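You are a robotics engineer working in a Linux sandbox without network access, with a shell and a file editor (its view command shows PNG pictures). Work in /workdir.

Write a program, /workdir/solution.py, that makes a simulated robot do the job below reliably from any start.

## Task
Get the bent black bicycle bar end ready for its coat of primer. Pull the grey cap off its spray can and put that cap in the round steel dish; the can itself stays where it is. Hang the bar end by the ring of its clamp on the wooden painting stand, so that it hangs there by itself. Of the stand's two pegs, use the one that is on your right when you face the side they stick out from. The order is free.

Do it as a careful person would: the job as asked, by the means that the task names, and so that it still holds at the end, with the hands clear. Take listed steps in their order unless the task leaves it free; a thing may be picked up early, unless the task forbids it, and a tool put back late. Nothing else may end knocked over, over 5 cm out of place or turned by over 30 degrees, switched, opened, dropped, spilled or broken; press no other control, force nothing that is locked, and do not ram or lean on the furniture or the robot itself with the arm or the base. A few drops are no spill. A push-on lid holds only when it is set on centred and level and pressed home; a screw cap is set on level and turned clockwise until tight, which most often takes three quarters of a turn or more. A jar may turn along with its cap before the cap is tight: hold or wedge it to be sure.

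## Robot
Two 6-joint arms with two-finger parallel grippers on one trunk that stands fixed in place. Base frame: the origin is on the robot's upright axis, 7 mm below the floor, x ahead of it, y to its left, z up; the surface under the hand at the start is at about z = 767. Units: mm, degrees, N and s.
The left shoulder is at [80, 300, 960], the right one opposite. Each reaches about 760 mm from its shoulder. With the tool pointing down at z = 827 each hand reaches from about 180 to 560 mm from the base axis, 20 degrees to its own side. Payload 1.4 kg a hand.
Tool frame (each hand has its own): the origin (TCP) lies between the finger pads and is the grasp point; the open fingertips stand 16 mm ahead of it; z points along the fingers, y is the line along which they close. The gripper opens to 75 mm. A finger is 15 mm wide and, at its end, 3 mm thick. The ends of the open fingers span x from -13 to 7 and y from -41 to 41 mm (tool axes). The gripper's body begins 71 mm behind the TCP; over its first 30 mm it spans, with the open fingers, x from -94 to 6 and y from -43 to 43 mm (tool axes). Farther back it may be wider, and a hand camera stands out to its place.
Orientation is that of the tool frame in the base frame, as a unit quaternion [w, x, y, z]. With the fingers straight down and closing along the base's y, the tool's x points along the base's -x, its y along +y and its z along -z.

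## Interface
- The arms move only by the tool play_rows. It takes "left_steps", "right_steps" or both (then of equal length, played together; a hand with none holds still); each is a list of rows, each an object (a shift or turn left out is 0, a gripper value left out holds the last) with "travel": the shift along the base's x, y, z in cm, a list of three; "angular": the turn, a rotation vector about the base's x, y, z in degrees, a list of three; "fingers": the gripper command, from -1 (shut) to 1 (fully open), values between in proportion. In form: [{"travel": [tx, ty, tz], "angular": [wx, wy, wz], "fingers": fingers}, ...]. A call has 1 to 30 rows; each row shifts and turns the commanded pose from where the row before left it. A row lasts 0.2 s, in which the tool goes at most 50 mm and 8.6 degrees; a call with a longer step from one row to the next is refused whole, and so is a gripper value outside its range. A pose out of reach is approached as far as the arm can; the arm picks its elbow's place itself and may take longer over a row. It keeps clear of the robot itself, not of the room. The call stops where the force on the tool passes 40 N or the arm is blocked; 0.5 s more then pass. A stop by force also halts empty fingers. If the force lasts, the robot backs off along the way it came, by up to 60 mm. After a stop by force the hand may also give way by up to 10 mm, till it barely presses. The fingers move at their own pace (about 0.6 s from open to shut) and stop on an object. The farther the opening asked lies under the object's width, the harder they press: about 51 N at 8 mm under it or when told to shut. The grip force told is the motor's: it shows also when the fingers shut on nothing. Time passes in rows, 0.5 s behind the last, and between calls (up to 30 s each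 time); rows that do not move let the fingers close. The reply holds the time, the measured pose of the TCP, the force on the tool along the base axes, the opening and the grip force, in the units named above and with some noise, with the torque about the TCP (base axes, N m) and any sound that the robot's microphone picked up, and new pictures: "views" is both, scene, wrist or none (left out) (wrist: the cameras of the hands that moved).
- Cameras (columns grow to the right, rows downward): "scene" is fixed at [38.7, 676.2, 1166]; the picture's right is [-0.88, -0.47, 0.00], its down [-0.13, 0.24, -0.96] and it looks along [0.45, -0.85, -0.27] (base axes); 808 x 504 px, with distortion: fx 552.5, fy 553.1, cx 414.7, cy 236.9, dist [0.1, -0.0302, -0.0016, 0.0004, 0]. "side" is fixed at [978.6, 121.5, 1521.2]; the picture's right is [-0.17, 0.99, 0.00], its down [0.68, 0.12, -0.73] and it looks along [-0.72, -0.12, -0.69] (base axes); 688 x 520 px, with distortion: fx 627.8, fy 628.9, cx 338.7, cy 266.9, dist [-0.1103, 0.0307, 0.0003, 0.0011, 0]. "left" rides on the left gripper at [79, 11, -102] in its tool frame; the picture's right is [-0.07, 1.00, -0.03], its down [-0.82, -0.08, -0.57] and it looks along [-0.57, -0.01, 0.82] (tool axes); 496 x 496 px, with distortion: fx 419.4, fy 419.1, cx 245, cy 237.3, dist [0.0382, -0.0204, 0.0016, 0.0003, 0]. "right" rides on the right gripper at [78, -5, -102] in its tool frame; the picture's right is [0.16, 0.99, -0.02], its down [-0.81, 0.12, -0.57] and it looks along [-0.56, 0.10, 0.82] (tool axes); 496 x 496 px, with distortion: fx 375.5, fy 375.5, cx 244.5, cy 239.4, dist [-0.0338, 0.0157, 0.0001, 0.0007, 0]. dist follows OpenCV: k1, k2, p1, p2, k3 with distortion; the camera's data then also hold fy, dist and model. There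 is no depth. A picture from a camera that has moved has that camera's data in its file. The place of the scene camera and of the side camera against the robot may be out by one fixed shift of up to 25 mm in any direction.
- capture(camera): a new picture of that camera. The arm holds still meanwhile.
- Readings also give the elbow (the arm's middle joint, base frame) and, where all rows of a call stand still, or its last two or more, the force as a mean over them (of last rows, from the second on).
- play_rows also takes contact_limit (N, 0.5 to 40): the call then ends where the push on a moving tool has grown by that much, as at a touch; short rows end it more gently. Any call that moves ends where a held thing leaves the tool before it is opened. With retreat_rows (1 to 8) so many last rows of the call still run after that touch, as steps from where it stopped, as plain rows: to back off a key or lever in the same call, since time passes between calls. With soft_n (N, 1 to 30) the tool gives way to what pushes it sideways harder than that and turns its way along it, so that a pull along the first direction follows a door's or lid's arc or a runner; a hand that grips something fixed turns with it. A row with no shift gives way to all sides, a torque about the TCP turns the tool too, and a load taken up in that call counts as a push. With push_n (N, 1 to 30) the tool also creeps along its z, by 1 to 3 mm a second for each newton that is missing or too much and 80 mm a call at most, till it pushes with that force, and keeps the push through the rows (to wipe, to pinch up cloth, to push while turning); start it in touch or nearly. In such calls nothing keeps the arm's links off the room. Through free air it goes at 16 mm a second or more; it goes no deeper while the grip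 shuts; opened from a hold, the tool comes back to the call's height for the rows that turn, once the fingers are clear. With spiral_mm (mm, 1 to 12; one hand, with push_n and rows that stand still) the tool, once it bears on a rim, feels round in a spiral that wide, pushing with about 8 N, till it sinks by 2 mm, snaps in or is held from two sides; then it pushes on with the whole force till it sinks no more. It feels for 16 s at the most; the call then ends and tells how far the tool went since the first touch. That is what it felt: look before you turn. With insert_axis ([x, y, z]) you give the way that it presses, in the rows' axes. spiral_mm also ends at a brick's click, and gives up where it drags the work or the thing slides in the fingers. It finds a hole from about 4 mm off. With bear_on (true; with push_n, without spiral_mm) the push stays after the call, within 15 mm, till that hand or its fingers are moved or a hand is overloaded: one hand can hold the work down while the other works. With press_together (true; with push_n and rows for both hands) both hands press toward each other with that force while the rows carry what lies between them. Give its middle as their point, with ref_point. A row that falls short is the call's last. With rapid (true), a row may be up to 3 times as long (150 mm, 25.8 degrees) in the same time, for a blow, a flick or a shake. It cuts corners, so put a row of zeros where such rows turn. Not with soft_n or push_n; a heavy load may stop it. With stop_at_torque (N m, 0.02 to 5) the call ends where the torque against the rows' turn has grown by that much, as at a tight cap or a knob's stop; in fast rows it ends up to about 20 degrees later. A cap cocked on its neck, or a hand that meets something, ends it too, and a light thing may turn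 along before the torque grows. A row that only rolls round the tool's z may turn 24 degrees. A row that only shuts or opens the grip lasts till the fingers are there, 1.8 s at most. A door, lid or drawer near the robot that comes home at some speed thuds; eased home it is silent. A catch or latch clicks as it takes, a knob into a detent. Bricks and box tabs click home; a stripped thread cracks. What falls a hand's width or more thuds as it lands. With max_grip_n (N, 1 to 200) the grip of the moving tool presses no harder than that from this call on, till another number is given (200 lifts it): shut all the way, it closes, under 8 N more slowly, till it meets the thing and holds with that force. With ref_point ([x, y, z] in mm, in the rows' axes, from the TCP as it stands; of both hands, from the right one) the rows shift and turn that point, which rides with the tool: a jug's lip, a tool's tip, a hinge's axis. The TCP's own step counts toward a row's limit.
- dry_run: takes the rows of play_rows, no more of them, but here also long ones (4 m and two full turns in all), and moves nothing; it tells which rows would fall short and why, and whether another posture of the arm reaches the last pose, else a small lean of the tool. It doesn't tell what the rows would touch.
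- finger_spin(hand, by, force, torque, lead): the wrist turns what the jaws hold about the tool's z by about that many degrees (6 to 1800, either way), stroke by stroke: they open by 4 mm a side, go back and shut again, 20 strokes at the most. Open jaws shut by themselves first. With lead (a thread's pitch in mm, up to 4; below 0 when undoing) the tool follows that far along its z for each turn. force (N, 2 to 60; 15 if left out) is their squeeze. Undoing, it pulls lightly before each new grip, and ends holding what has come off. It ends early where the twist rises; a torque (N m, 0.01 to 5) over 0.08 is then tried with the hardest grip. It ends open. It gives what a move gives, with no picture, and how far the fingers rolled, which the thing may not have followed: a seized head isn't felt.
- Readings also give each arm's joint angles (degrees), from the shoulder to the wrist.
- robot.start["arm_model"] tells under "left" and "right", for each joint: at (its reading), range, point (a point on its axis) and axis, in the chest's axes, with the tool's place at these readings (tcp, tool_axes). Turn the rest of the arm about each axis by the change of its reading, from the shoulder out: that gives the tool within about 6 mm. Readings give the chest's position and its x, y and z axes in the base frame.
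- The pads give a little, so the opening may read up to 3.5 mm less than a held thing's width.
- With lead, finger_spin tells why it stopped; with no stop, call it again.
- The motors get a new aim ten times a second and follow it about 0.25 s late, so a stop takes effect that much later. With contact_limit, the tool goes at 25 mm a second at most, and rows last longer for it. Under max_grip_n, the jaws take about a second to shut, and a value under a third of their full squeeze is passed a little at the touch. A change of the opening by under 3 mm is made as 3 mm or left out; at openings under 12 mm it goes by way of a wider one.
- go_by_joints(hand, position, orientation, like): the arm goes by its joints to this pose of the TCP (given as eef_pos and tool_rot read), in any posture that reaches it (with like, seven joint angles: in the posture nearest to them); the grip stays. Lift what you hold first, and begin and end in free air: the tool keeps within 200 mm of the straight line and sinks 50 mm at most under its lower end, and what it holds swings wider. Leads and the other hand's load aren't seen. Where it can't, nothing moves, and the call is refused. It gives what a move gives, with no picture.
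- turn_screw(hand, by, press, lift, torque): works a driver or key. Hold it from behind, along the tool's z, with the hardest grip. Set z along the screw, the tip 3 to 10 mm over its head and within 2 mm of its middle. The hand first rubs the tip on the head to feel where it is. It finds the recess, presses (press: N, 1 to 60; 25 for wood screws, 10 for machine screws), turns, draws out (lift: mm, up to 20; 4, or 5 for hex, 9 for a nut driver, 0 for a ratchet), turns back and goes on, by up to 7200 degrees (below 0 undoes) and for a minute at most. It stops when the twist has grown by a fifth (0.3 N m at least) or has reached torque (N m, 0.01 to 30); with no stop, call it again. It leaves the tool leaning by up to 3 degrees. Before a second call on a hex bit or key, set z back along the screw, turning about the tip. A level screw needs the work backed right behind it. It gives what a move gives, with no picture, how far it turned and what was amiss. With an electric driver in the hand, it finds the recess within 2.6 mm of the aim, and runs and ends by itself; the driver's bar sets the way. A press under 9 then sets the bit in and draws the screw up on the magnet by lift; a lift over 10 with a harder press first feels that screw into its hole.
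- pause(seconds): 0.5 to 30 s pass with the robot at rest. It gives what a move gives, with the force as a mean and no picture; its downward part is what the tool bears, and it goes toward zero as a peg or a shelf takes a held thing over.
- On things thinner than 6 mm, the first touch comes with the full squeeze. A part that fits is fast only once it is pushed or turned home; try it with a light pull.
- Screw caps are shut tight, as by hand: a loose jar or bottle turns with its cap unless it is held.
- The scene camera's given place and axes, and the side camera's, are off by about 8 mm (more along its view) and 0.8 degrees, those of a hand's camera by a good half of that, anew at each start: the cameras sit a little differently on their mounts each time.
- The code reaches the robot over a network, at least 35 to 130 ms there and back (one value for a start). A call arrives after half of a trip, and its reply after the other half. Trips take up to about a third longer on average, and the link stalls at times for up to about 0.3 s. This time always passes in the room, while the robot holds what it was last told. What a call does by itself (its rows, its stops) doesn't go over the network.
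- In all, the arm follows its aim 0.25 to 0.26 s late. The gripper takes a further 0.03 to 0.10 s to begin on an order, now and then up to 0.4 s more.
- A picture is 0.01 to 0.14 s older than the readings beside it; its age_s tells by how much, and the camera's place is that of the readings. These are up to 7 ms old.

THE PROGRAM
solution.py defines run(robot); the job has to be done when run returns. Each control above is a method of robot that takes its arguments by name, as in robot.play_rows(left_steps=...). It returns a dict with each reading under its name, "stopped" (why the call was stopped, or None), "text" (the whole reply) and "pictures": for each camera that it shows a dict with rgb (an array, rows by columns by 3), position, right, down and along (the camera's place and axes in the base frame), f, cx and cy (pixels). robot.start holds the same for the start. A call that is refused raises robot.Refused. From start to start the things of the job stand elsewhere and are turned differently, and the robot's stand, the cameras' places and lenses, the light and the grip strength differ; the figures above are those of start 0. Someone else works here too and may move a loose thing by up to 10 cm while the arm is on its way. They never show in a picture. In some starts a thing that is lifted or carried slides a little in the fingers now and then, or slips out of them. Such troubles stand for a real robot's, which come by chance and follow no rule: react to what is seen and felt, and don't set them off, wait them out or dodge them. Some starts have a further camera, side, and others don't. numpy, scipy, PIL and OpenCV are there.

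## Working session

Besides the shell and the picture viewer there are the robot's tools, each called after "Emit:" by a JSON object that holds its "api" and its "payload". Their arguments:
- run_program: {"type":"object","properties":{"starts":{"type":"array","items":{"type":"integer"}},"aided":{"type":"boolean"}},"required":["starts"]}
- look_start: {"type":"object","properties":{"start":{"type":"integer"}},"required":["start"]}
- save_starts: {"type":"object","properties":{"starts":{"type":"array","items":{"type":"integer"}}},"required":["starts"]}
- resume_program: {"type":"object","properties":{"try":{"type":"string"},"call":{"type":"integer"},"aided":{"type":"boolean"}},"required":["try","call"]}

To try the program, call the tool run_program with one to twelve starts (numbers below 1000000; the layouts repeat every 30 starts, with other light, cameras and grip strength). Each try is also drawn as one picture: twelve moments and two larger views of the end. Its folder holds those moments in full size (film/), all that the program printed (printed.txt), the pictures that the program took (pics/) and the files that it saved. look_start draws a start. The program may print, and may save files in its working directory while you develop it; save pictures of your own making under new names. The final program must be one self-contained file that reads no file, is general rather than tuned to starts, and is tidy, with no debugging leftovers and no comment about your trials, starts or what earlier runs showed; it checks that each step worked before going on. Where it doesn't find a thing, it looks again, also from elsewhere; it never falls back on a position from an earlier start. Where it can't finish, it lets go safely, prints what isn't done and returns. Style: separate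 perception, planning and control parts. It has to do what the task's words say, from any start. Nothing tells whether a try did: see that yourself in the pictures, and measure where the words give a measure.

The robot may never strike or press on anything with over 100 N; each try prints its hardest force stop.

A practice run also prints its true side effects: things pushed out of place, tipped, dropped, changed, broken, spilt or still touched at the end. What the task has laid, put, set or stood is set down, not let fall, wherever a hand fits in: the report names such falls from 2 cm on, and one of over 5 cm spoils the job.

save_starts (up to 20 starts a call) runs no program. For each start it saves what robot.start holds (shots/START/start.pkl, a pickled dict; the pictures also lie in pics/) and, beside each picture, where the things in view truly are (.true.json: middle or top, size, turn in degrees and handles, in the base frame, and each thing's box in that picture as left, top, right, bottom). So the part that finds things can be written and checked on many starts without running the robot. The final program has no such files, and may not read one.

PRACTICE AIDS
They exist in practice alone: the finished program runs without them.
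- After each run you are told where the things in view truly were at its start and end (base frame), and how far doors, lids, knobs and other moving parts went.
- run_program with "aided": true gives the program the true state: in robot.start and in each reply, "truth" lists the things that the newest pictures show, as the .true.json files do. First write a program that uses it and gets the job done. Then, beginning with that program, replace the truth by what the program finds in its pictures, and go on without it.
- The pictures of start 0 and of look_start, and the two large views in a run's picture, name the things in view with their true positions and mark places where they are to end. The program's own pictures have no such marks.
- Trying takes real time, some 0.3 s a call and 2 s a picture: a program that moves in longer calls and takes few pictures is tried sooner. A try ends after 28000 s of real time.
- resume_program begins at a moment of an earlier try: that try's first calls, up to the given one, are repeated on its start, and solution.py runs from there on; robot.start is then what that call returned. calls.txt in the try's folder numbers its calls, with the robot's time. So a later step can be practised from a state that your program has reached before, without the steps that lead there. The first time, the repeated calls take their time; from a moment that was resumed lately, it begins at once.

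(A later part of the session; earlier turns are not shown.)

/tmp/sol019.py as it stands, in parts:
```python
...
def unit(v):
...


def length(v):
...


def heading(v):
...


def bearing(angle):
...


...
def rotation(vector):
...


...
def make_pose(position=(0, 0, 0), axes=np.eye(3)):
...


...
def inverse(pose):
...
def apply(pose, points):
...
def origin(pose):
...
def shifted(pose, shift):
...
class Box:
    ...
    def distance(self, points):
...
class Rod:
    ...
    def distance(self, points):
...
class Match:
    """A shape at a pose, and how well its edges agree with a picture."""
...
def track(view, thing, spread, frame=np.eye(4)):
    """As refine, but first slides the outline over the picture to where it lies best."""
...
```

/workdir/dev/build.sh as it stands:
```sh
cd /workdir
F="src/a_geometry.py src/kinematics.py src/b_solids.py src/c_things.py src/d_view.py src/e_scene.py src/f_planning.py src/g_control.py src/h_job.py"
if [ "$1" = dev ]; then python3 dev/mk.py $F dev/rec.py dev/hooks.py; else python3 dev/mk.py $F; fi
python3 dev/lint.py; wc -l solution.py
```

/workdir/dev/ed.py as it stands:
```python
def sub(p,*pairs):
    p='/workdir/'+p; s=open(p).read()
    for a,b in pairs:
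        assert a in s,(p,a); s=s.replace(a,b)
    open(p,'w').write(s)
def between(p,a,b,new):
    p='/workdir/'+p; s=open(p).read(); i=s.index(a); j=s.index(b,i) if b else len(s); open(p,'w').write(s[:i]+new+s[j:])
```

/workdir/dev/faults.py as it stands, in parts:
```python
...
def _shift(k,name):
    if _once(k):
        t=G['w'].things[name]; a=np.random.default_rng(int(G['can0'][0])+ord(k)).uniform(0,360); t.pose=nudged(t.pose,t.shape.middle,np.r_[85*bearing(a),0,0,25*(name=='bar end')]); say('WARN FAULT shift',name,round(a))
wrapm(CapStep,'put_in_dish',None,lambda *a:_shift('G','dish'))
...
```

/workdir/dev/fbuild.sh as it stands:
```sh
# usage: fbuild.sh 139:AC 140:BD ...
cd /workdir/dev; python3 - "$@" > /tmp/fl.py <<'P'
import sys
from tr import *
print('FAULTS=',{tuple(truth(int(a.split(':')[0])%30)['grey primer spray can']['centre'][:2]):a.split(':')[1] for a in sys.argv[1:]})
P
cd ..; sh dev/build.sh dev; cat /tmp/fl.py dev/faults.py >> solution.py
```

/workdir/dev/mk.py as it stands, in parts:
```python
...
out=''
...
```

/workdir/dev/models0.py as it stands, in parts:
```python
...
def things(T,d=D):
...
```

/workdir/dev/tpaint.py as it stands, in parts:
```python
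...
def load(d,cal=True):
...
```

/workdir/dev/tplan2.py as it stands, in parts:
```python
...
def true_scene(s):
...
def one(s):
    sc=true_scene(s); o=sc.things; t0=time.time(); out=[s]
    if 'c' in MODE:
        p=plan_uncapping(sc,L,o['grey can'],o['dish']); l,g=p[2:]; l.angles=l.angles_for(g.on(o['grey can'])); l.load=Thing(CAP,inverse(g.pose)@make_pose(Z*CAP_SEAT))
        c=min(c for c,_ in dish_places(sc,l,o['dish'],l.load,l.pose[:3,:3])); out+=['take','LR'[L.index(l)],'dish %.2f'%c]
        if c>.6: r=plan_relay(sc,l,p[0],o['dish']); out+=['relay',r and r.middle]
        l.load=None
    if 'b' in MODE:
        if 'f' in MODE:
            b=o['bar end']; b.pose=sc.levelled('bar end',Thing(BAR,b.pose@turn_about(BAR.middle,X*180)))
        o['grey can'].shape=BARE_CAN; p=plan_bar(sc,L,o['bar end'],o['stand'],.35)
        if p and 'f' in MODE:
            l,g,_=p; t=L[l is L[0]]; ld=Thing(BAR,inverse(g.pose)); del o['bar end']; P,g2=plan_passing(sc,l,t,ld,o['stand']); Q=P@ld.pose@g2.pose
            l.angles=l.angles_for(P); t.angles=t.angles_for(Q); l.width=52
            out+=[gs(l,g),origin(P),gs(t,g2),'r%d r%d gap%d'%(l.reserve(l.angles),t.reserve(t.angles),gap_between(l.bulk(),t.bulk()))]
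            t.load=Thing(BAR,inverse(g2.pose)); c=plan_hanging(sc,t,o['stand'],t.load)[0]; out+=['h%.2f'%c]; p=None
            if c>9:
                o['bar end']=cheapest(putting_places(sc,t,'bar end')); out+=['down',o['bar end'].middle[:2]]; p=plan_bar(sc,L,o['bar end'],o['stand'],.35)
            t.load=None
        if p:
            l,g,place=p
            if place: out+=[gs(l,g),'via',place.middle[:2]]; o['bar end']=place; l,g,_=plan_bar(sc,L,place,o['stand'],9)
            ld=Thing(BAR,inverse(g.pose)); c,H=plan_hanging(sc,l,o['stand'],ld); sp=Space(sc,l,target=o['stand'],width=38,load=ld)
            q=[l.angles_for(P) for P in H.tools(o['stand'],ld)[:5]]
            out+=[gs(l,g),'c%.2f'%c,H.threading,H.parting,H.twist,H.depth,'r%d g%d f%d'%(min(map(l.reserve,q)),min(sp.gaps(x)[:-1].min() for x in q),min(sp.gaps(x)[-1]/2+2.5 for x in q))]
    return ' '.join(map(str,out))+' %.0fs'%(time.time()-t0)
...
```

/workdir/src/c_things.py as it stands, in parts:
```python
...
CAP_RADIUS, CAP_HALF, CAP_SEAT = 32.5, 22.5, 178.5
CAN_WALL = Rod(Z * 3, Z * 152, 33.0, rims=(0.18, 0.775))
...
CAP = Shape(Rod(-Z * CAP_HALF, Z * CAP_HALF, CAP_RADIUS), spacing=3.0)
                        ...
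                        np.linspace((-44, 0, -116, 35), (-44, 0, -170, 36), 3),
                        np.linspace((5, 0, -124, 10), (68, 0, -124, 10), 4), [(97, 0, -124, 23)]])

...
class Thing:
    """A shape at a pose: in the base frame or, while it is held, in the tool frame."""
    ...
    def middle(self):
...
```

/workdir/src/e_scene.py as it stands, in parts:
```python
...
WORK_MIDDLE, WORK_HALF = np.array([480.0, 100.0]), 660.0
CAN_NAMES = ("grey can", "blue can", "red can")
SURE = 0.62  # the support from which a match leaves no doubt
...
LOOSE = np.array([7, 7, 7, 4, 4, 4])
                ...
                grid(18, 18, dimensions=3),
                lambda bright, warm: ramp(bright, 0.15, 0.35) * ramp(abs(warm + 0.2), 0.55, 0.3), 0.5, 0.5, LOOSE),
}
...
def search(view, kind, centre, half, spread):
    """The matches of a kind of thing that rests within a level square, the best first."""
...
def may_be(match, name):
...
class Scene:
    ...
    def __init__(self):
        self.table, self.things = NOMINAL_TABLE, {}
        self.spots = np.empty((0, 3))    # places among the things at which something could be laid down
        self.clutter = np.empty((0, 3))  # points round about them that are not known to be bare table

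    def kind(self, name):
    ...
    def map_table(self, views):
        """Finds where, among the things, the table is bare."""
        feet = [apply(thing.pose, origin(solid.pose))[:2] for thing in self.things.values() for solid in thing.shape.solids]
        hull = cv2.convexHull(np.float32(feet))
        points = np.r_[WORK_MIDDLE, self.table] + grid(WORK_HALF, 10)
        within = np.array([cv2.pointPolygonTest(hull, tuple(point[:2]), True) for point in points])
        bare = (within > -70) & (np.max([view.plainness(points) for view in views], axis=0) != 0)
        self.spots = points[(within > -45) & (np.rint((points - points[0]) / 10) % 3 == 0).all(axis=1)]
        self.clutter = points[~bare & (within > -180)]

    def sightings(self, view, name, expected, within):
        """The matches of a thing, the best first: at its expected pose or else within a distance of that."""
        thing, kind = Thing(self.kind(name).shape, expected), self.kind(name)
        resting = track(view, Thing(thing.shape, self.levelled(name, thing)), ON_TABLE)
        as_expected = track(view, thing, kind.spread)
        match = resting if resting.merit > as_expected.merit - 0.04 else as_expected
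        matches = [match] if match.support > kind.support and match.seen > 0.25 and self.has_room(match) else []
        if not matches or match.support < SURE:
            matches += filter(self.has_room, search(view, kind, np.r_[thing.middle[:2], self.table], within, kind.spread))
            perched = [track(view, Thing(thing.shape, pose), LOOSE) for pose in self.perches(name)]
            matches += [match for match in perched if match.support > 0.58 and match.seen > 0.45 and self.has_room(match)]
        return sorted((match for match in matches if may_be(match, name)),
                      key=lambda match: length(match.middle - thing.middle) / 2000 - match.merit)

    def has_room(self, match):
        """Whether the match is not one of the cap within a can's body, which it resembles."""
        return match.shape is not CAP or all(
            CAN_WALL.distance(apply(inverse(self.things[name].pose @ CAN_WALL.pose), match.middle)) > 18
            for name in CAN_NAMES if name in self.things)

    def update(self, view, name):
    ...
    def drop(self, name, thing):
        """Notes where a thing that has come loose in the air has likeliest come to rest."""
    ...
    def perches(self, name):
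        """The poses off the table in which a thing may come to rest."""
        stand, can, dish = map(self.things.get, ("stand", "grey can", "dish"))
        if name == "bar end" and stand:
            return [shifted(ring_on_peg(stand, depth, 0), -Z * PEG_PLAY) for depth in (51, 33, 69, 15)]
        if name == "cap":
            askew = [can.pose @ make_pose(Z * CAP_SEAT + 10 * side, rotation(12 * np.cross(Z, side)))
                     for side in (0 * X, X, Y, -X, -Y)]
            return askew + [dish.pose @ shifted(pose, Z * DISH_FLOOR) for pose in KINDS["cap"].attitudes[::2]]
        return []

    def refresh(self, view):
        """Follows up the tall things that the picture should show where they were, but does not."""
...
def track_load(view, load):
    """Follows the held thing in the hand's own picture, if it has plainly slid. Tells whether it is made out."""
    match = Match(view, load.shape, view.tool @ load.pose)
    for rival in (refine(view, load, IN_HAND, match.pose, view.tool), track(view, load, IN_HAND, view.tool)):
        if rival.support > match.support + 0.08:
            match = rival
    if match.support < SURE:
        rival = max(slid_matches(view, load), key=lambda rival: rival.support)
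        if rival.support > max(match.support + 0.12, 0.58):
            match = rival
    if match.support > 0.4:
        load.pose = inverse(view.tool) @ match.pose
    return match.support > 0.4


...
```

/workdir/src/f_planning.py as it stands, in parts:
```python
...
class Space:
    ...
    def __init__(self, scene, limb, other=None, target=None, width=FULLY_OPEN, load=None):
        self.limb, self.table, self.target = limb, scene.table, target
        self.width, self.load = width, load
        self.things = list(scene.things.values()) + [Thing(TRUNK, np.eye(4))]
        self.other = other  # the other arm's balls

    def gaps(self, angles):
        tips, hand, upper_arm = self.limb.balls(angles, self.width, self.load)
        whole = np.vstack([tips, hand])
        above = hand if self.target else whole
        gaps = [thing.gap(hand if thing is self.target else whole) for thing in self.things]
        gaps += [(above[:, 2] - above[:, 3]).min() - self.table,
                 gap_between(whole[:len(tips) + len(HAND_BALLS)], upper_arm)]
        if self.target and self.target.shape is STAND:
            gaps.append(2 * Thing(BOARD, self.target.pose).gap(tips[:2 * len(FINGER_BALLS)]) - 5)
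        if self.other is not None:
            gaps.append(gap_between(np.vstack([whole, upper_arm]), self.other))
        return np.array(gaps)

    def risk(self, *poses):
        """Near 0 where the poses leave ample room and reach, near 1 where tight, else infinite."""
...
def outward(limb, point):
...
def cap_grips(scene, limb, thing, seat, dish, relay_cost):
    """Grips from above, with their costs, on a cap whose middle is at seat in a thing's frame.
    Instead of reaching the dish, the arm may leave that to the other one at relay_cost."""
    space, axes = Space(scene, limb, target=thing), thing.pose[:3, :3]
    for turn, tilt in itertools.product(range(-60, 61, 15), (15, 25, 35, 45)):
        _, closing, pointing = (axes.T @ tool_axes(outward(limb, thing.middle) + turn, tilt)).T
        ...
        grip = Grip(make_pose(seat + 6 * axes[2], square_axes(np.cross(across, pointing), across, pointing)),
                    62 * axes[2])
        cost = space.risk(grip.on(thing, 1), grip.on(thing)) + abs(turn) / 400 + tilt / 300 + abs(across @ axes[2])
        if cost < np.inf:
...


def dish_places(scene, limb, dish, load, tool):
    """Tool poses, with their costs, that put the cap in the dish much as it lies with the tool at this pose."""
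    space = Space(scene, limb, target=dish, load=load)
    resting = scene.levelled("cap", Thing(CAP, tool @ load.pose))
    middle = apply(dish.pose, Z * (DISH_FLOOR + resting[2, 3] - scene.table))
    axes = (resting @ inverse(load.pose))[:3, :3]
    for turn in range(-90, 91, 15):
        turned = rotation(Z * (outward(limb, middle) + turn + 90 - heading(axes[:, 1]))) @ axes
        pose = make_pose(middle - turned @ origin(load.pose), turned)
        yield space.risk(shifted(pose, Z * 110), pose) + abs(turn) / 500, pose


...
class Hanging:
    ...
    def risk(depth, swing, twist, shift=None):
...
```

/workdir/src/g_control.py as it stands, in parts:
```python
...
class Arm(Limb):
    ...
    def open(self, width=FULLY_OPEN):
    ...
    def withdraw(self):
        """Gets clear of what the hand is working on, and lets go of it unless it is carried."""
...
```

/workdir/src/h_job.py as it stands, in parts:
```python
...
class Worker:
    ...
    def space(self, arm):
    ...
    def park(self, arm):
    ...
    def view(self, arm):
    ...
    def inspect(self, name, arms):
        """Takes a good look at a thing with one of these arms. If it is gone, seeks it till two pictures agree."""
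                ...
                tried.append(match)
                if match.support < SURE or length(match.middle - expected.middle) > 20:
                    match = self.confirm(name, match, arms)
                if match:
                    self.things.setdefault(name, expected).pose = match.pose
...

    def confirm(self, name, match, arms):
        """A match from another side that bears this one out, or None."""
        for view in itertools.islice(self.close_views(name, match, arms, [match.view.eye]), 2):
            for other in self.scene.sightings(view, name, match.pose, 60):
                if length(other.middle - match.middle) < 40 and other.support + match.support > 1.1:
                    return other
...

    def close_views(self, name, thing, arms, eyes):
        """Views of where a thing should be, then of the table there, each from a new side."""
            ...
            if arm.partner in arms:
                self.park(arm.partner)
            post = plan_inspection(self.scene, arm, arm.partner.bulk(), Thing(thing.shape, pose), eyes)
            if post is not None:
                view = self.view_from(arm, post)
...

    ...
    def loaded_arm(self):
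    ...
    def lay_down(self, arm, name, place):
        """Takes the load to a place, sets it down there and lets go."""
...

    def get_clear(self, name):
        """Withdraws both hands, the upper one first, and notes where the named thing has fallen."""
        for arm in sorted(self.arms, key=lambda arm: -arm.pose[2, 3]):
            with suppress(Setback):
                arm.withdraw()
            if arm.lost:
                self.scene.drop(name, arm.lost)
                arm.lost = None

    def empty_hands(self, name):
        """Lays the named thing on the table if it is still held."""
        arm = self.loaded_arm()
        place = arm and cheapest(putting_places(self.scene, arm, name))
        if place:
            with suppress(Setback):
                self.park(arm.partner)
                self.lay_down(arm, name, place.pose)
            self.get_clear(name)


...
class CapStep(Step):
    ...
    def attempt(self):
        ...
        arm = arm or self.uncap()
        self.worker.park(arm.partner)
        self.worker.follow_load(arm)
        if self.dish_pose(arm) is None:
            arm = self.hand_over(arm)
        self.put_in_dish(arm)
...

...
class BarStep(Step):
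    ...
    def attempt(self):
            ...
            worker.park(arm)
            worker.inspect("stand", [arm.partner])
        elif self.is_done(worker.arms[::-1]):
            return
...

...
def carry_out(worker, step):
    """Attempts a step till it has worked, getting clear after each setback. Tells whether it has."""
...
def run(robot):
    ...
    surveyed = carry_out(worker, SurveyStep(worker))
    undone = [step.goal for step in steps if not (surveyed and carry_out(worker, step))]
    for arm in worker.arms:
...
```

```bash
cd /workdir/dev && python3 - <<'E'
from ed import *
sub('src/c_things.py',
("np.linspace((5, 0, -124, 10), (68, 0, -124, 10), 4), [(97, 0, -124, 23)]])",
 "np.linspace((5, 0, -124, 10), (68, 0, -124, 10), 4), [(97, 0, -124, 23), (70, 0, -92, 16)]])"))
sub('src/e_scene.py',
("""CAN_NAMES = (""","""HOME_GROUND = [(x, side * y) for x, y in ((0, 450), (300, 420), (400, 300)) for side in (1, -1)]
LEEWAY = 120.0  # how far beyond that ground, and the things of the job, a hand may go
CAN_NAMES = ("""),
("""        self.spots = np.empty((0, 3))    # places among the things at which something could be laid down
        self.clutter = np.empty((0, 3))  # points round about them that are not known to be bare table
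""","""        self.ground = cv2.convexHull(np.float32(HOME_GROUND))
        self.spots = np.empty((0, 3))    # places among the things at which something could be laid down
        self.clutter = np.empty((0, 3))  # points round about them that are not known to be bare table

    def leeway(self, point):
        \"\"\"How far a point is within the ground on which the work is done.\"\"\"
        return cv2.pointPolygonTest(self.ground, tuple(point[:2]), True) + LEEWAY
"""),
("""        hull = cv2.convexHull(np.float32(feet))
""","""        hull, self.ground = (cv2.convexHull(np.float32(corners)) for corners in (feet, feet + HOME_GROUND))
"""),
("""        matches = [match] if match.support > kind.support and match.seen > 0.25 and self.has_room(match) else []
        if not matches or match.support < SURE:
            matches += filter(self.has_room, search(view, kind, np.r_[thing.middle[:2], self.table], within, kind.spread))
            perched = [track(view, Thing(thing.shape, pose), LOOSE) for pose in self.perches(name)]
            matches += [match for match in perched if match.support > 0.58 and match.seen > 0.45 and self.has_room(match)]
        return sorted((match for match in matches if may_be(match, name)),
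""","""        matches = [match] if match.support > kind.support and match.seen > 0.25 and self.has_room(match) else []
        if not matches or match.support < SURE:
            matches += search(view, kind, np.r_[thing.middle[:2], self.table], within, kind.spread)
            perched = [track(view, Thing(thing.shape, pose), LOOSE) for pose in self.perches(name)]
            matches += [match for match in perched if match.support > 0.58 and match.seen > 0.45]
        return sorted((match for match in matches if may_be(match, name) and self.has_room(match)),
"""),
('''        """Whether the match is not one of the cap within a can's body, which it resembles."""
        return match.shape is not CAP or all(
            CAN_WALL.distance(apply(inverse(self.things[name].pose @ CAN_WALL.pose), match.middle)) > 18
            for name in CAN_NAMES if name in self.things)
''','''        """Whether a match is on the work's ground and, if of the cap, is not a part of a can's body."""
        walls = [self.things[name].pose @ CAN_WALL.pose for name in CAN_NAMES if name in self.things]
        return self.leeway(match.middle) > 0 and (
            match.shape is not CAP or all(CAN_WALL.distance(apply(inverse(wall), match.middle)) > 18 for wall in walls))
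'''),
("""            askew = [can.pose @ make_pose(Z * CAP_SEAT + 10 * side, rotation(12 * np.cross(Z, side)))
                     for side in (0 * X, X, Y, -X, -Y)]
""","""            sides = [0 * X] + [far * bearing(way) for far, step in ((10, 90), (20, 45)) for way in range(0, 360, step)]
            askew = [can.pose @ make_pose(Z * CAP_SEAT + side, rotation(1.45 * np.cross(Z, side))) for side in sides]
"""),
('''    """Follows the held thing in the hand's own picture, if it has plainly slid. Tells whether it is made out."""
    match = Match(view, load.shape, view.tool @ load.pose)
''','''    """Follows the held thing in the hand's own picture, if it has plainly slid.
    Gives False if the picture should show it but does not."""
    match = Match(view, load.shape, view.tool @ load.pose)
    if match.seen < 0.08:
        return True
'''))
sub('src/f_planning.py',
("""        self.limb, self.table, self.target = limb, scene.table, target
""","""        self.scene, self.limb, self.target = scene, limb, target
"""),
("""(above[:, 2] - above[:, 3]).min() - self.table,
""","""(above[:, 2] - above[:, 3]).min() - self.scene.table, self.scene.leeway(tips[0]),
"""),
("""                    62 * axes[2])
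""","""                    62 * unit(axes[2] - across * (across @ axes[2])))
"""),
("""    for turn in range(-90, 91, 15):
        turned = rotation(Z * (outward(limb, middle) + turn + 90 - heading(axes[:, 1]))) @ axes
        pose = make_pose(middle - turned @ origin(load.pose), turned)
        yield space.risk(shifted(pose, Z * 110), pose) + abs(turn) / 500, pose
""","""    for turn, stretch in [(turn, 0) for turn in range(-90, 91, 15)] + [(0, 7), (0, 14)]:
        turned = rotation(Z * (outward(limb, middle) + turn + 90 - heading(axes[:, 1]))) @ axes @ rotation(-Y * stretch)
        pose = make_pose(middle + stretch * (Z / 2 - bearing(outward(limb, middle))) - turned @ origin(load.pose), turned)
        yield space.risk(shifted(pose, Z * 110), pose) + abs(turn) / 500 + stretch / 20, pose
"""),
('''    """Tool poses, with their costs, that put the cap in the dish much as it lies with the tool at this pose."""
''','''    """Tool poses, with their costs, that put the cap in the dish much as it lies with the tool at this pose.
    To stretch its reach, the arm may set the cap down a little tilted and short of the middle."""
'''))
between('src/h_job.py','    def get_clear','    def empty_hands','''    def get_clear(self, name):
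        """Withdraws and parks both hands, the upper one first, and notes where the named thing has fallen."""
        arms = sorted(self.arms, key=lambda arm: -arm.pose[2, 3])
        for arm in arms:
            with suppress(Setback):
                arm.withdraw()
            if arm.lost:
                self.scene.drop(name, arm.lost)
                arm.lost = None
        for arm in 2 * arms:
            with suppress(Setback):
                self.park(arm)

''')
sub('src/h_job.py',
("""                if match.support < SURE or length(match.middle - expected.middle) > 20:
                    match = self.confirm(name, match, arms)
""","""                if length(match.middle - expected.middle) > 20:
                    match = self.confirm(name, match, arms, 0.64)
                elif match.support < SURE:
                    match = self.confirm(name, match, arms, 0.53)
"""),
('''    def confirm(self, name, match, arms):
        """A match from another side that bears this one out, or None."""''','''    def confirm(self, name, match, arms, support):
        """A match from another side that bears this one out, with that mean support, or None."""'''),
("other.support + match.support > 1.1:","other.support + match.support > 2 * support:"),
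("""                self.park(arm.partner)
                self.lay_down(arm, name, place.pose)
""","""                self.lay_down(arm, name, place.pose)
"""),
("""            worker.park(arm.partner)
            worker.park(arm)
            worker.inspect("stand", [arm.partner])
""","""            worker.inspect("stand", [arm.partner])
"""))
sub('dev/faults.py',("a=np.random.default_rng(int(G['can0'][0])+ord(k)).uniform(0,360);","a=np.random.default_rng(int(G['can0'][0])+ord(k)).uniform(100,260);"))
sub('dev/tplan2.py',("l.load,l.pose[:3,:3])","l.load,l.pose)"))
E
cd ..; sh dev/build.sh dev; cd dev; time python3 tplan2.py cb
```

```text
2271 solution.py
0 take L dish 0.20 L x74 z6 l-16 t13 c0.24 30 10 0 45 r19 g27 f21 1s
1 take R dish 0.07 R x74 z4 l0 t28 c0.61 30 30 0 34 r13 g26 f23 2s
2 take R dish 0.10 L x139 z6 l0 t14 via [455. 105.] R x141 z8 l16 t13 c0.53 80 40 0 54 r22 g36 f60 10s
3 take R dish 0.08 L x138 z8 l-16 t13 c0.22 20 10 0 45 r14 g26 f52 2s
4 take R dish 0.09 L x74 z6 l-16 t13 c2.07 50 50 8 34 r15 g3 f30 8s
5 take L dish 0.08 L x139 z6 l0 t28 c0.34 60 30 0 54 r20 g35 f61 1s
6 take R dish 0.03 L x139 z6 l0 t14 via [455.  75.] R x74 z4 l0 t28 c0.87 70 30 0 45 r22 g16 f12 10s
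7 take R dish 0.06 L x139 z6 l0 t14 via [485. 105.] R x141 z7 l16 t0 c0.89 80 40 0 54 r9 g15 f35 11s
8 take L dish 0.12 L x74 z6 l-16 t13 c0.14 10 10 0 45 r23 g45 f21 1s
9 take L dish 0.23 L x48 z5 l-16 t13 c0.37 10 10 0 34 r12 g44 f30 2s
10 take R dish 0.12 L x48 z4 l0 t14 via [425. 105.] R x74 z6 l-16 t27 c0.48 80 30 0 45 r16 g35 f18 10s
11 take R dish 0.04 L x48 z4 l-16 t0 c0.26 0 0 0 45 r27 g28 f19 2s
12 take R dish 0.08 L x138 z8 l-16 t27 c0.40 20 20 8 45 r17 g33 f70 2s
13 take R dish 0.06 L x139 z6 l0 t14 via [485. 135.] R x141 z7 l16 t0 c0.31 60 30 0 54 r23 g44 f42 8s
14 take R dish 0.06 L x138 z8 l-16 t27 c0.44 20 20 8 45 r13 g39 f70 3s
15 take R dish 0.18 L x139 z6 l0 t28 via [ 485. -105.] R x141 z8 l16 t13 c0.59 80 30 0 54 r13 g19 f57 10s
16 take R dish 0.12 L x48 z4 l0 t14 c0.94 10 10 8 45 r10 g9 f14 6s
17 take R dish 0.06 L x139 z6 l0 t14 via [485. 135.] R x74 z4 l0 t40 c0.63 70 30 0 45 r14 g19 f15 11s
18 take L dish 0.23 L x74 z6 l-16 t13 c0.27 20 10 0 45 r15 g35 f21 2s
19 take L dish 0.03 L x48 z4 l-16 t-12 c0.64 30 20 8 34 r35 g26 f29 3s
20 take R dish 0.18 L x138 z8 l-16 t13 c0.44 0 0 8 34 r13 g44 f59 1s
21 take R dish 0.05 L x139 z6 l0 t14 via [455.  75.] R x74 z4 l0 t28 c0.87 80 30 8 45 r13 g15 f15 13s
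22 take R dish 0.17 L x139 z6 l0 t28 via [ 485. -105.] R x139 z6 l0 t14 c0.32 10 10 0 45 r25 g20 f43 7s
23 take L dish 0.15 L x48 z5 l-16 t13 c0.44 10 10 0 34 r10 g28 f30 3s
24 take R dish 0.15 L x48 z4 l0 t14 via [365. 105.] L x138 z8 l-16 t27 c0.61 0 0 8 45 r16 g26 f71 6s
25 take R dish 0.02 L x139 z6 l0 t14 c0.30 30 30 0 45 r21 g38 f63 2s
26 take R dish 0.08 L x139 z6 l0 t14 via [425. 105.] R x139 z6 l0 t14 c0.58 30 20 8 54 r12 g22 f55 5s
27 take R dish 0.07 L x48 z4 l0 t28 c0.67 20 20 8 45 r11 g15 f15 4s
28 take R dish 0.15 L x139 z5 l0 t40 c0.94 80 60 0 54 r15 g27 f86 8s
29 take R dish 0.09 L x48 z4 l-16 t0 c0.61 0 0 0 34 r15 g14 f30 7s
real	1m21.397s
user	2m41.177s
sys	0m0.081s
```

```bash
cd /workdir/dev && python3 - <<'E'
from ed import *
sub('src/c_things.py',("[(97, 0, -124, 23), (70, 0, -92, 16)]","[(97, 0, -124, 23)]"))
E
python3 tplan2.py b 4 16 28; cd ..; sh dev/fbuild.sh 143:F 148:FG 149:FI 150:FH 146:G 157:F
```

```text
4 L x74 z5 l-16 t0 c1.22 40 40 8 34 r10 g19 f31 6s
16 L x48 z4 l0 t14 c0.94 10 10 8 45 r10 g9 f14 5s
28 L x74 z5 l-16 t0 c0.83 30 10 0 45 r12 g9 f19 7s
2271 solution.py
```

Emit:
{"api": "run_program", "payload": {"starts": [143,148,149,150,146], "aided": true}}

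```text
start 143: the program ran to its end; ended at 1399 s after 416 calls; force stops 0; side effects: primer can/cap on the floor; picture: runs/021_start143/film.png
truly, at the start (base frame, mm): grey primer spray can middle [492.0, 43.0, 853.0], turned -40.0 degrees; grey primer can cap middle [492.0, 43.0, 945.0], turned -40.0 degrees; steel parts dish middle [369.0, -210.0, 787.0], turned -47.0 degrees; right bar end middle [494.0, 216.0, 780.0], turned 178.0 degrees; right dowel top [641.0, -111.0, 1026.0], turned -160.0 degrees; gloss blue spray can middle [576.0, 353.0, 853.0], turned -129.0 degrees; gloss blue can cap middle [576.0, 353.0, 945.0], turned -129.0 degrees; bar of polishing compound middle [421.0, -504.0, 778.0], turned -91.0 degrees; gloss red spray can middle [568.0, 466.0, 853.0], turned -58.0 degrees; pinch bolt middle [583.0, 185.0, 787.0], turned 178.0 degrees; polishing mop middle [609.0, -350.0, 789.0], turned -102.0 degrees; gloss red can cap middle [568.0, 466.0, 945.0], turned -58.0 degrees; hex key middle [341.0, -555.0, 768.0], turned -147.0 degrees; painting stand middle [707.0, -87.0, 911.0], turned -160.0 degrees; blue rag middle [767.0, 218.0, 767.0], its own corners [[686.0, 286.0, 767.0], [699.0, 137.0, 767.0], [848.0, 150.0, 767.0], [835.0, 298.0, 767.0]], 100% lying open
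truly, at the end (base frame, mm): 
truly, parts that move: table vice screw turns from -634 (shut) to 2336 (open) degrees: 0 at the start, 0 to 0 on the way, 0 at the end
Setback in putting the grey cap in the dish: the cap slipped from the fingers.
Setback in putting the grey cap in the dish: the cap does not show where it was.
Setback in putting the grey cap in the dish: the cap does not show where it was.
Setback in putting the grey cap in the dish: the cap is not to be found.
Setback in putting the grey cap in the dish: the cap does not show where it was.
Setback in putting the grey cap in the dish: the cap does not show where it was.
Setback in hanging the bar end on the right peg: the left hand lost what it held.
Not done: putting the grey cap in the dish.

start 148: the program ran to its end; ended at 483 s after 172 calls; force stops 0; side effects: none; picture: runs/021_start148/film.png
truly, at the start (base frame, mm): grey primer spray can middle [448.0, 12.0, 848.0], turned -58.0 degrees; grey primer can cap middle [448.0, 12.0, 940.0], turned -58.0 degrees; steel parts dish middle [356.0, -257.0, 782.0], turned 72.0 degrees; right bar end middle [447.0, 257.0, 775.0], turned -175.0 degrees; right dowel top [607.0, -41.0, 1021.0], turned -159.0 degrees; gloss blue spray can middle [511.0, 400.0, 848.0], turned -57.0 degrees; gloss blue can cap middle [511.0, 400.0, 940.0], turned -57.0 degrees; bar of polishing compound middle [416.0, -441.0, 773.0], turned -86.0 degrees; pinch bolt middle [539.0, 236.0, 781.0], turned -175.0 degrees; hex key middle [337.0, -455.0, 763.0], turned -76.0 degrees; polishing mop middle [579.0, -344.0, 784.0], turned -49.0 degrees; gloss red spray can middle [518.0, 522.0, 848.0], turned -27.0 degrees; sanding block middle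 [384.0, -606.0, 776.0], turned -89.0 degrees; blue rag middle [724.0, 280.0, 762.0], its own corners [[639.0, 344.0, 762.0], [660.0, 196.0, 762.0], [808.0, 217.0, 762.0], [788.0, 363.0, 762.0]], 100% lying open; painting stand middle [672.0, -16.0, 906.0], turned -159.0 degrees
truly, at the end (base frame, mm): grey primer spray can middle [449.0, 12.0, 848.0], turned -58.0 degrees; grey primer can cap middle [358.0, -258.0, 798.0], turned -20.0 degrees; steel parts dish middle [356.0, -257.0, 782.0], turned 72.0 degrees; right bar end middle [600.0, -21.0, 941.0], turned 86.0 degrees; right dowel top [607.0, -41.0, 1021.0], turned -159.0 degrees; gloss blue can cap middle [511.0, 400.0, 940.0], turned -57.0 degrees; gloss red can cap middle [518.0, 522.0, 940.0], turned -27.0 degrees; hex key middle [337.0, -455.0, 763.0], turned -76.0 degrees; gloss blue spray can middle [511.0, 400.0, 848.0], turned -57.0 degrees; bar of polishing compound middle [416.0, -441.0, 773.0], turned -86.0 degrees; gloss red spray can middle [518.0, 522.0, 848.0], turned -27.0 degrees; sanding block middle [384.0, -606.0, 776.0], turned -89.0 degrees; grey primer spray nozzle middle [449.0, 12.0, 946.0], slid to -0.0 (shut 0.0, open 3.0); polishing mop middle [579.0, -344.0, 784.0], turned -49.0 degrees
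truly, parts that move: grey primer spray nozzle slides from 0 (shut) to 3 (open) mm: -0 at the start, -0 to -0 on the way, -0 at the end
Setback in putting the grey cap in the dish: the cap slipped from the fingers.
The job is done.

start 149: the program ran to its end; ended at 835 s after 293 calls; force stops 0; side effects: none; picture: runs/021_start149/film.png
truly, at the start (base frame, mm): grey primer spray can middle [447.0, 31.0, 853.0], turned 166.0 degrees; grey primer can cap middle [447.0, 31.0, 944.0], turned 166.0 degrees; steel parts dish middle [374.0, -156.0, 788.0], turned -78.0 degrees; right bar end middle [497.0, 299.0, 780.0], turned -180.0 degrees; right dowel top [681.0, -8.0, 1026.0], turned -154.0 degrees; bar of polishing compound middle [458.0, -424.0, 778.0], turned -89.0 degrees; hex key middle [402.0, -426.0, 768.0], turned -113.0 degrees; pinch bolt middle [587.0, 271.0, 786.0], turned -180.0 degrees; gloss blue spray can middle [572.0, 450.0, 853.0], turned -126.0 degrees; gloss blue can cap middle [572.0, 450.0, 944.0], turned -126.0 degrees; gloss red spray can middle [568.0, 542.0, 853.0], turned -52.0 degrees; gloss red can cap middle [568.0, 542.0, 944.0], turned -52.0 degrees; sanding block middle [455.0, -590.0, 781.0], turned -72.0 degrees; polishing mop middle [674.0, -192.0, 789.0], turned -35.0 degrees; blue rag middle [778.0, 321.0, 766.0], its own corners [[693.0, 385.0, 766.0], [714.0, 237.0, 766.0], [861.0, 258.0, 766.0], [841.0, 405.0, 766.0]], 100% lying open
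truly, at the end (base frame, mm): grey primer spray can middle [448.0, 32.0, 853.0], turned 167.0 degrees; grey primer can cap middle [373.0, -156.0, 803.0], turned 86.0 degrees; steel parts dish middle [374.0, -156.0, 788.0], turned -78.0 degrees; right bar end middle [671.0, 14.0, 946.0], turned 98.0 degrees; right dowel top [681.0, -8.0, 1026.0], turned -154.0 degrees; hex key middle [402.0, -426.0, 768.0], turned -113.0 degrees; gloss blue can cap middle [572.0, 450.0, 944.0], turned -126.0 degrees; bar of polishing compound middle [458.0, -424.0, 778.0], turned -89.0 degrees; gloss red can cap middle [568.0, 542.0, 944.0], turned -52.0 degrees; gloss blue spray can middle [572.0, 450.0, 853.0], turned -126.0 degrees; grey primer spray nozzle middle [448.0, 32.0, 951.0], slid to -0.0 (shut 0.0, open 3.0); gloss red spray can middle [568.0, 542.0, 853.0], turned -52.0 degrees; sanding block middle [455.0, -590.0, 781.0], turned -72.0 degrees
truly, parts that move: grey primer spray nozzle slides from 0 (shut) to 3 (open) mm: -0 at the start, -0 to -0 on the way, -0 at the end; table vice screw turns from -634 (shut) to 2336 (open) degrees: 0 at the start, 0 to 0 on the way, 0 at the end; drill table slides from 0 (shut) to 200 (open) mm: -0 at the start, -0 to -0 on the way, -0 at the end; table vice jaw slides from -7 (shut) to 26 (open) mm: 0 at the start, 0 to 0 on the way, 0 at the end
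Setback in putting the grey cap in the dish: the cap slipped from the fingers.
Setback in hanging the bar end on the right peg: FAULT flipped.
Setback in hanging the bar end on the right peg: the bar end cannot be hung as it lies in the hand.
The job is done.

start 150: the program ran to its end; ended at 479 s after 168 calls; force stops 0; side effects: none; picture: runs/021_start150/film.png
truly, at the start (base frame, mm): grey primer spray can middle [437.0, 99.0, 854.0], turned -104.0 degrees; grey primer can cap middle [437.0, 99.0, 946.0], turned -104.0 degrees; steel parts dish middle [421.0, -174.0, 787.0], turned 9.0 degrees; right bar end middle [453.0, 267.0, 781.0], turned -173.0 degrees; right dowel top [634.0, -23.0, 1027.0], turned -157.0 degrees; gloss blue spray can middle [529.0, 408.0, 854.0], turned -37.0 degrees; bar of polishing compound middle [448.0, -438.0, 779.0], turned -87.0 degrees; gloss blue can cap middle [529.0, 408.0, 946.0], turned -37.0 degrees; pinch bolt middle [546.0, 249.0, 787.0], turned -173.0 degrees; polishing mop middle [548.0, -245.0, 790.0], turned -62.0 degrees; hex key middle [358.0, -503.0, 769.0], turned -62.0 degrees; gloss red spray can middle [518.0, 528.0, 854.0], turned -95.0 degrees; gloss red can cap middle [518.0, 528.0, 946.0], turned -95.0 degrees; sanding block middle [421.0, -600.0, 782.0], turned -130.0 degrees; blue rag middle [726.0, 295.0, 768.0], its own corners [[639.0, 355.0, 768.0], [666.0, 208.0, 768.0], [813.0, 235.0, 768.0], [786.0, 381.0, 768.0]], 100% lying open; painting stand middle [699.0, 4.0, 912.0], turned -157.0 degrees
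truly, at the end (base frame, mm): grey primer spray can middle [438.0, 100.0, 854.0], turned -104.0 degrees; grey primer can cap middle [422.0, -182.0, 803.0], turned -101.0 degrees; steel parts dish middle [421.0, -174.0, 787.0], turned 9.0 degrees; right bar end middle [627.0, -1.0, 947.0], turned 85.0 degrees; right dowel top [634.0, -23.0, 1027.0], turned -157.0 degrees; gloss blue can cap middle [529.0, 408.0, 946.0], turned -37.0 degrees; gloss red can cap middle [518.0, 528.0, 946.0], turned -95.0 degrees; gloss blue spray can middle [529.0, 408.0, 854.0], turned -37.0 degrees; grey primer spray nozzle middle [438.0, 100.0, 952.0], slid to -0.0 (shut 0.0, open 3.0); bar of polishing compound middle [448.0, -438.0, 779.0], turned -87.0 degrees; hex key middle [358.0, -503.0, 769.0], turned -62.0 degrees; gloss red spray can middle [518.0, 528.0, 854.0], turned -95.0 degrees; sanding block middle [421.0, -600.0, 782.0], turned -130.0 degrees; polishing mop middle [548.0, -245.0, 790.0], turned -62.0 degrees
truly, parts that move: table vice screw turns from -634 (shut) to 2336 (open) degrees: 0 at the start, 0 to 0 on the way, 0 at the end; grey primer spray nozzle slides from 0 (shut) to 3 (open) mm: -0 at the start, -0 to -0 on the way, -0 at the end
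Setback in putting the grey cap in the dish: the cap slipped from the fingers.
The job is done.

start 146: the program ran to its end; ended at 529 s after 193 calls; force stops 0; side effects: none; picture: runs/021_start146/film.png
truly, at the start (base frame, mm): grey primer spray can middle [453.0, -87.0, 841.0], turned -21.0 degrees; grey primer can cap middle [453.0, -87.0, 933.0], turned -21.0 degrees; steel parts dish middle [607.0, -222.0, 774.0], turned -97.0 degrees; right bar end middle [444.0, 173.0, 768.0], turned -135.0 degrees; right dowel top [735.0, 61.0, 1014.0], turned -116.0 degrees; gloss blue spray can middle [400.0, 324.0, 841.0], turned -104.0 degrees; gloss blue can cap middle [400.0, 324.0, 933.0], turned -104.0 degrees; pinch bolt middle [528.0, 216.0, 775.0], turned -135.0 degrees; blue rag middle [617.0, 374.0, 755.0], its own corners [[511.0, 364.0, 755.0], [626.0, 269.0, 755.0], [721.0, 383.0, 755.0], [608.0, 478.0, 755.0]], 100% lying open; gloss red spray can middle [312.0, 417.0, 841.0], turned -30.0 degrees; gloss red can cap middle [312.0, 417.0, 933.0], turned -30.0 degrees; painting stand middle [765.0, 124.0, 899.0], turned -116.0 degrees; hex key middle [764.0, -422.0, 756.0], turned -38.0 degrees
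truly, at the end (base frame, mm): grey primer spray can middle [452.0, -87.0, 841.0], turned -21.0 degrees; grey primer can cap middle [610.0, -232.0, 790.0], turned -87.0 degrees; steel parts dish middle [607.0, -222.0, 774.0], turned -97.0 degrees; right bar end middle [720.0, 71.0, 934.0], turned 125.0 degrees; right dowel top [735.0, 61.0, 1014.0], turned -116.0 degrees; gloss red can cap middle [312.0, 417.0, 933.0], turned -30.0 degrees; gloss blue can cap middle [400.0, 324.0, 933.0], turned -104.0 degrees; gloss red spray can middle [312.0, 417.0, 841.0], turned -30.0 degrees; gloss blue spray can middle [400.0, 324.0, 841.0], turned -104.0 degrees; grey primer spray nozzle middle [452.0, -87.0, 939.0], slid to -0.0 (shut 0.0, open 3.0)
truly, parts that move: grey primer spray nozzle slides from 0 (shut) to 3 (open) mm: -0 at the start, -0 to -0 on the way, -0 at the end
The job is done.
```

```bash
cd /workdir/runs; p(){ echo == $1; sed -n "/$2/,\$p" 021_start$1/log.txt | grep -vE "^   (slow|settle|move)" | sed -E 's/ +/ /g; s/\[ /[/g' | grep -E "$4" | head -$3 | cut -c1-130; }; p 143 "HEARD" 22 "HEARD|True|SETB|FAULT"; python3 ../dev/sm.py 021_start143 | tail -8 | cut -c1-300
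```

```text
== 143
#61 HEARD pop [-1.3, 1.2, -0.8]
#62 WARN FAULT F [525.5 25.5 1056.9]
#63 HEARD thud [0.1, 0.3, 1.6]
#63 SETBACK the cap slipped from the fingers
#64 HEARD thud, thud, thud, thud [-0.7, 0.8, -0.1]
#84 see r cap True 0.55/0.66 [581.8 -345.9 800.9] d [86.9 -390.5 -146.3] tilt 88.7 v20 
#108 see r cap True 0.91/0.52 [554.2 128.5 797.2] d [59.3 83.9 -150. ] tilt 90.0 v30 
#110 see r cap True 0.88/0.53 [615.1 112.3 797.2] d [60.9 -16.2 -0. ] tilt 89.7 v31 confirm
#112 see r dish True 0.75/1.00 [368.4 -210.8 765. ] d [0.9 -0.3 0.3] tilt 0.4 v32 
#116 SETBACK the cap does not show where it was
#119 see r cap True 0.51/1.00 [571.1 136.7 800.8] d [14.8 0.8 8.9] tilt 89.7 v34 
#126 see l cap True 0.86/0.52 [554.6 -52.9 797.3] d [-1.7 -188.9 5.3] tilt 89.8 v37 
#132 see l cap True 0.83/0.52 [614.2 6.1 797.2] d [59.6 59.1 -0. ] tilt 89.2 v39 confirm
#135 see r cap True 0.52/1.00 [575. 137.6 802.9] d [18.6 1.6 10.9] tilt 89.7 v40 
#138 see l cap True 0.88/0.51 [511.9 -44.7 797.3] d [-44.5 -180.6 5.4] tilt 89.9 v41 
#144 see l cap True 0.53/1.00 [509.5 -34.3 796.6] d [-2.4 10.4 -0.7] tilt 89.6 v43 confirm
#147 see r dish True 0.75/1.00 [368.4 -209.7 764.9] d [0. 1.4 -0.1] tilt 0.6 v44 
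#150 SETBACK the cap does not show where it was
#156 see l cap True 0.52/1.00 [503.5 -30.5 796.6] d [-6. 3.8 -0. ] tilt 89.7 v47 
#165 see r cap True 0.80/0.51 [571.7 549.7 797. ] d [62.3 584. 0.4] tilt 89.4 v50 
#171 see l cap True 0.87/0.52 [631.2 503.8 797.2] d [59.5 -45.9 0.2] tilt 89.1 v52 confirm
#173 see l cap True 0.82/0.51 [569.1 33.8 797.2] d [59.7 68.1 0.6] tilt 89.3 v53 
   #271 see r cap True 0.88/0.52 [607.1 107.4 797.2] d [53.9 -23.8 -0. ] tilt 89.6 v95 confirm 
   #277 see l cap False 0.16/0.79 [551.8 133. 794. ] d [0. 0. 0.] tilt 89.3 v97 
   #277 SETBACK the cap does not show where it was 
   #280 see r cap True 0.51/1.00 [551.2 129.7 798.3] d [-0.6 -3.4 4.4] tilt 89.7 v98 
   #283 see r cap True 0.57/1.00 [553.4 92.4 801.6] d [2.2 -37.3 3.2] tilt 88.3 v99 confirm 
   #291 see l cap False 0.09/1.00 [553.4 92.4 801.6] d [0. 0. 0.] tilt 88.3 v101 
   #291 SETBACK the cap does not show where it was | bar l x140 [0 14] via [395  45] 
   #310 SETBACK the left hand lost what it held | bar l x140 [0 14] via [395  45] | move l [-0.1 -1.1 13.8] | bar r x140 [0 14] | H 60 20 0 54 | R2[-2 -40  -5] | R2[0 -22  -1] | R2[-2 -3 -4] | R2[0 55 -1] | END #416 190
```

```bash
cd /workdir/runs; for d in 01[6789]_* 02*; do python3 - $d <<'E'
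import sys,re
L=[re.sub(r'\s+',' ',l).replace('[ ','[').strip() for l in open(sys.argv[1]+'/log.txt')]
P=[l for l in L if l.startswith('pull')]
if P:
    i=L.index(P[-1]); z=lambda l:float(re.findall(r'\[([^\]]*)\]',l)[0].split()[2])
    nx=[l for l in L[i:i+8] if ' load ' in l or 'FAULT F' in l or 'SETB' in l]
    print(sys.argv[1].replace('_start',' '),re.findall(r'\d+\.\d',[l for l in L if l.startswith('PLAN cap')][0])[-1],P[-1].split()[1],'rise %.1f'%(z(P[-1])-z(P[0])),' '.join(nx[0].split()[2:-1])[:60] if nx else '')
E
done
```

```text
016 121 35.3 14.0 rise 2.3 0.82/0.64 [0.9 -0.1 -0. ] [0.7 6.8 -0.5]
016 122 34.8 12.5 rise 2.8 0.76/0.63 [0.3 0.1 -0.9] [-0.4 2.3 0.3]
016 123 35.2 14.0 rise 2.3 0.86/0.64 [-1.9 0.2 1.6] [-0.2 1.9 0.1]
016 126 25.2 11.0 rise 1.9 0.79/0.62 [-0.8 0.2 1. ] [-0.5 0.7 0.2]
016 127 34.8 11.0 rise 2.4 0.80/0.61 [0. 0.2 -0.1] [-0.2 -0.4 0.1]
016 128 45.0 11.0 rise 0.9 0.83/0.65 [-0.9 -0.3 1.6] [-0.2 1.8 0.2]
016 129 44.5 14.0 rise 3.7 0.87/0.64 [-0.2 0.1 -0.7] [0. 1. -0.]
017 121 45.5 12.5 rise 2.1 0.83/0.64 [1.4 0. -0.9] [0.4 6.7 -0.5] z2.2
017 122 34.8 9.5 rise 2.4 0.78/0.63 [0.5 0.1 -0.6] [-0.2 1.1 0.2] z4.6
017 123 35.2 15.5 rise 2.7 0.81/0.66 [-0. 0.4 3.4] [-19.6 11.3 -22.8] z6.2
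017 125 34.6 11.0 rise 1.9 0.78/0.67 [-0.6 -0.3 1.3] [0.2 0.9 -0.2] z5.6
017 126 25.1 12.5 rise 2.5 0.79/0.63 [-0.3 0.3 0.5] [-0.2 0.7 0.1] z6.6
017 128 44.9 11.0 rise 0.8 0.81/0.63 [0.2 -0.3 -1.3] [0.1 -0.3 -0.1] z3.5
018 124 35.1 18.5 rise 4.1 0.80/0.63 [0.1 0.1 -0. ] [-0.2 0.2 0.2] z5.0
018 130 35.4 12.5 rise 1.8 0.66/0.62 [-0.1 -0. -0.4] [0.1 0.9 -0.1] z4.9
018 131 25.5 14.0 rise 2.5 0.82/0.63 [-2.1 0.1 1.9] [0.2 -0.8 -0.1] z7.8
018 132 45.3 12.5 rise 2.4 0.83/0.60 [0.2 0.3 0.4] [0. -0.6 -0. ] z4.2
018 133 35.2 14.0 rise 2.8 0.70/0.63 [-0.2 0.3 -0.1] [-0.3 -0.4 0.2] z5.2
018 134 35.7 12.5 rise 2.2 0.71/0.63 [0.9 0.2 -2.4] [-0.4 2.1 0.3] z3.7
018 135 45.2 9.5 rise 3.7 0.77/0.61 [2.7 0.1 -1.5] [-0. 0.3 0. ] z1.6
018 136 35.4 14.0 rise 2.8 the right arm did not finish a move: stopped in row 2 (right
018 137 35.6 12.5 rise 2.3 0.75/0.64 [-0.2 0.2 0.3] [-0. 2.5 0. ] z5.3
018 138 44.7 11.0 rise 2.3 0.78/0.61 [0.6 -0.3 -1. ] [0.2 0.1 -0.2] z3.3
019 136 35.4 11.0 rise 2.1 0.77/0.64 [2.1 -0.2 -2. ] [0.3 2.6 -0.2] z3.7
019 139 24.9 9.5 rise 1.9 the left hand lost what it
019 140 35.2 15.5 rise 2.4 0.76/0.63 [-0.1 0.3 -0.3] [-0.4 0.6 0.2] z5.0
019 141 25.2 14.0 rise 2.3 the right hand lost what it
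019 142 45.2 18.5 rise 4.6 the right hand lost what it
019 143 44.5 15.5 rise 3.8 0.84/0.63 [1.3 0.1 -0.5] [-0.3 1.5 0.3] z4.3
020 143 44.4 8.0 rise 1.5 FAULT F [510.3 32.8
020 144 45.2 9.5 rise 2.7 FAULT F [610.5 -52.8
020 145 16.0 18.5 rise 2.6 the right hand lost what it
020 146 35.8 11.0 rise 1.4 0.79/0.64 [0.3 0.5 -0.1] [-0.3 4.3 0.2] z4.5
020 147 35.4 15.5 rise 3.0 0.68/0.63 [0.5 0.3 -0.6] [0.1 3. -0.1] z4.6
020 148 35.2 11.0 rise 2.6 FAULT F [470.9 26.9
021 143 44.4 14.0 rise 3.4 FAULT F [525.5 25.5
021 146 35.7 11.0 rise 1.8 0.77/0.65 [0.5 0.4 0.1] [-0.2 0.5 0.1] z5.4
021 148 35.0 11.0 rise 2.4 FAULT F [469.6 26.1
021 149 34.9 14.0 rise 3.5 FAULT F [476.3 56.7
021 150 44.7 11.0 rise 2.5 FAULT F [450.7 85.
```

```bash
cd /workdir/dev; python3 - <<'E'
from ed import *
sub('src/e_scene.py',("0.55, 0.3), 0.5, 0.5, LOOSE),","0.55, 0.3), 0.58, 0.65, LOOSE),"))
from tplan2 import *
import glob,re
out=[]
for d in sorted(glob.glob('/workdir/runs/01[6-9]*')+glob.glob('/workdir/runs/02*')):
    s=int(d.split('start')[-1]); sc=true_scene(s%30); L=[re.sub(r'\s+',' ',l) for l in open(d+'/log.txt')]; e=[]
    for n in('bar end','dish','grey can','stand'):
        l=[l for l in L if re.search(' see . %s True'%n,l)]
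        e.append(int(length(np.array(re.findall(r'\[([^\]]*)\]',l[0])[0].split(),float)[:2]-origin(sc.things[n].pose)[:2])) if l else -1)
    if max(e)>9: out.append((d[-12:],e))
print(out)
E
```

```text
[('017_start125', [3, 13, 2, 6]), ('017_start128', [3, 10, 0, 5]), ('021_start146', [3, 16, 4, 5])]
```

```bash
cd /workdir/dev; python3 - <<'E'
from ed import *
sub('src/h_job.py',
("""        worker.park(arm.partner)
        arm.partner.open()
        for _ in range(3):
""","""        view = next(worker.close_views("stand", stand, [arm.partner], []), None)
        if view:
            self.scene.refresh(view)
        worker.park(arm.partner)
        for _ in range(3):
"""),
("if not (surveyed and carry_out(worker, step))]","if not (surveyed and not worker.loaded_arm() and carry_out(worker, step))]"))
E
cd ..; sh dev/build.sh dev
```

```text
2273 solution.py
```

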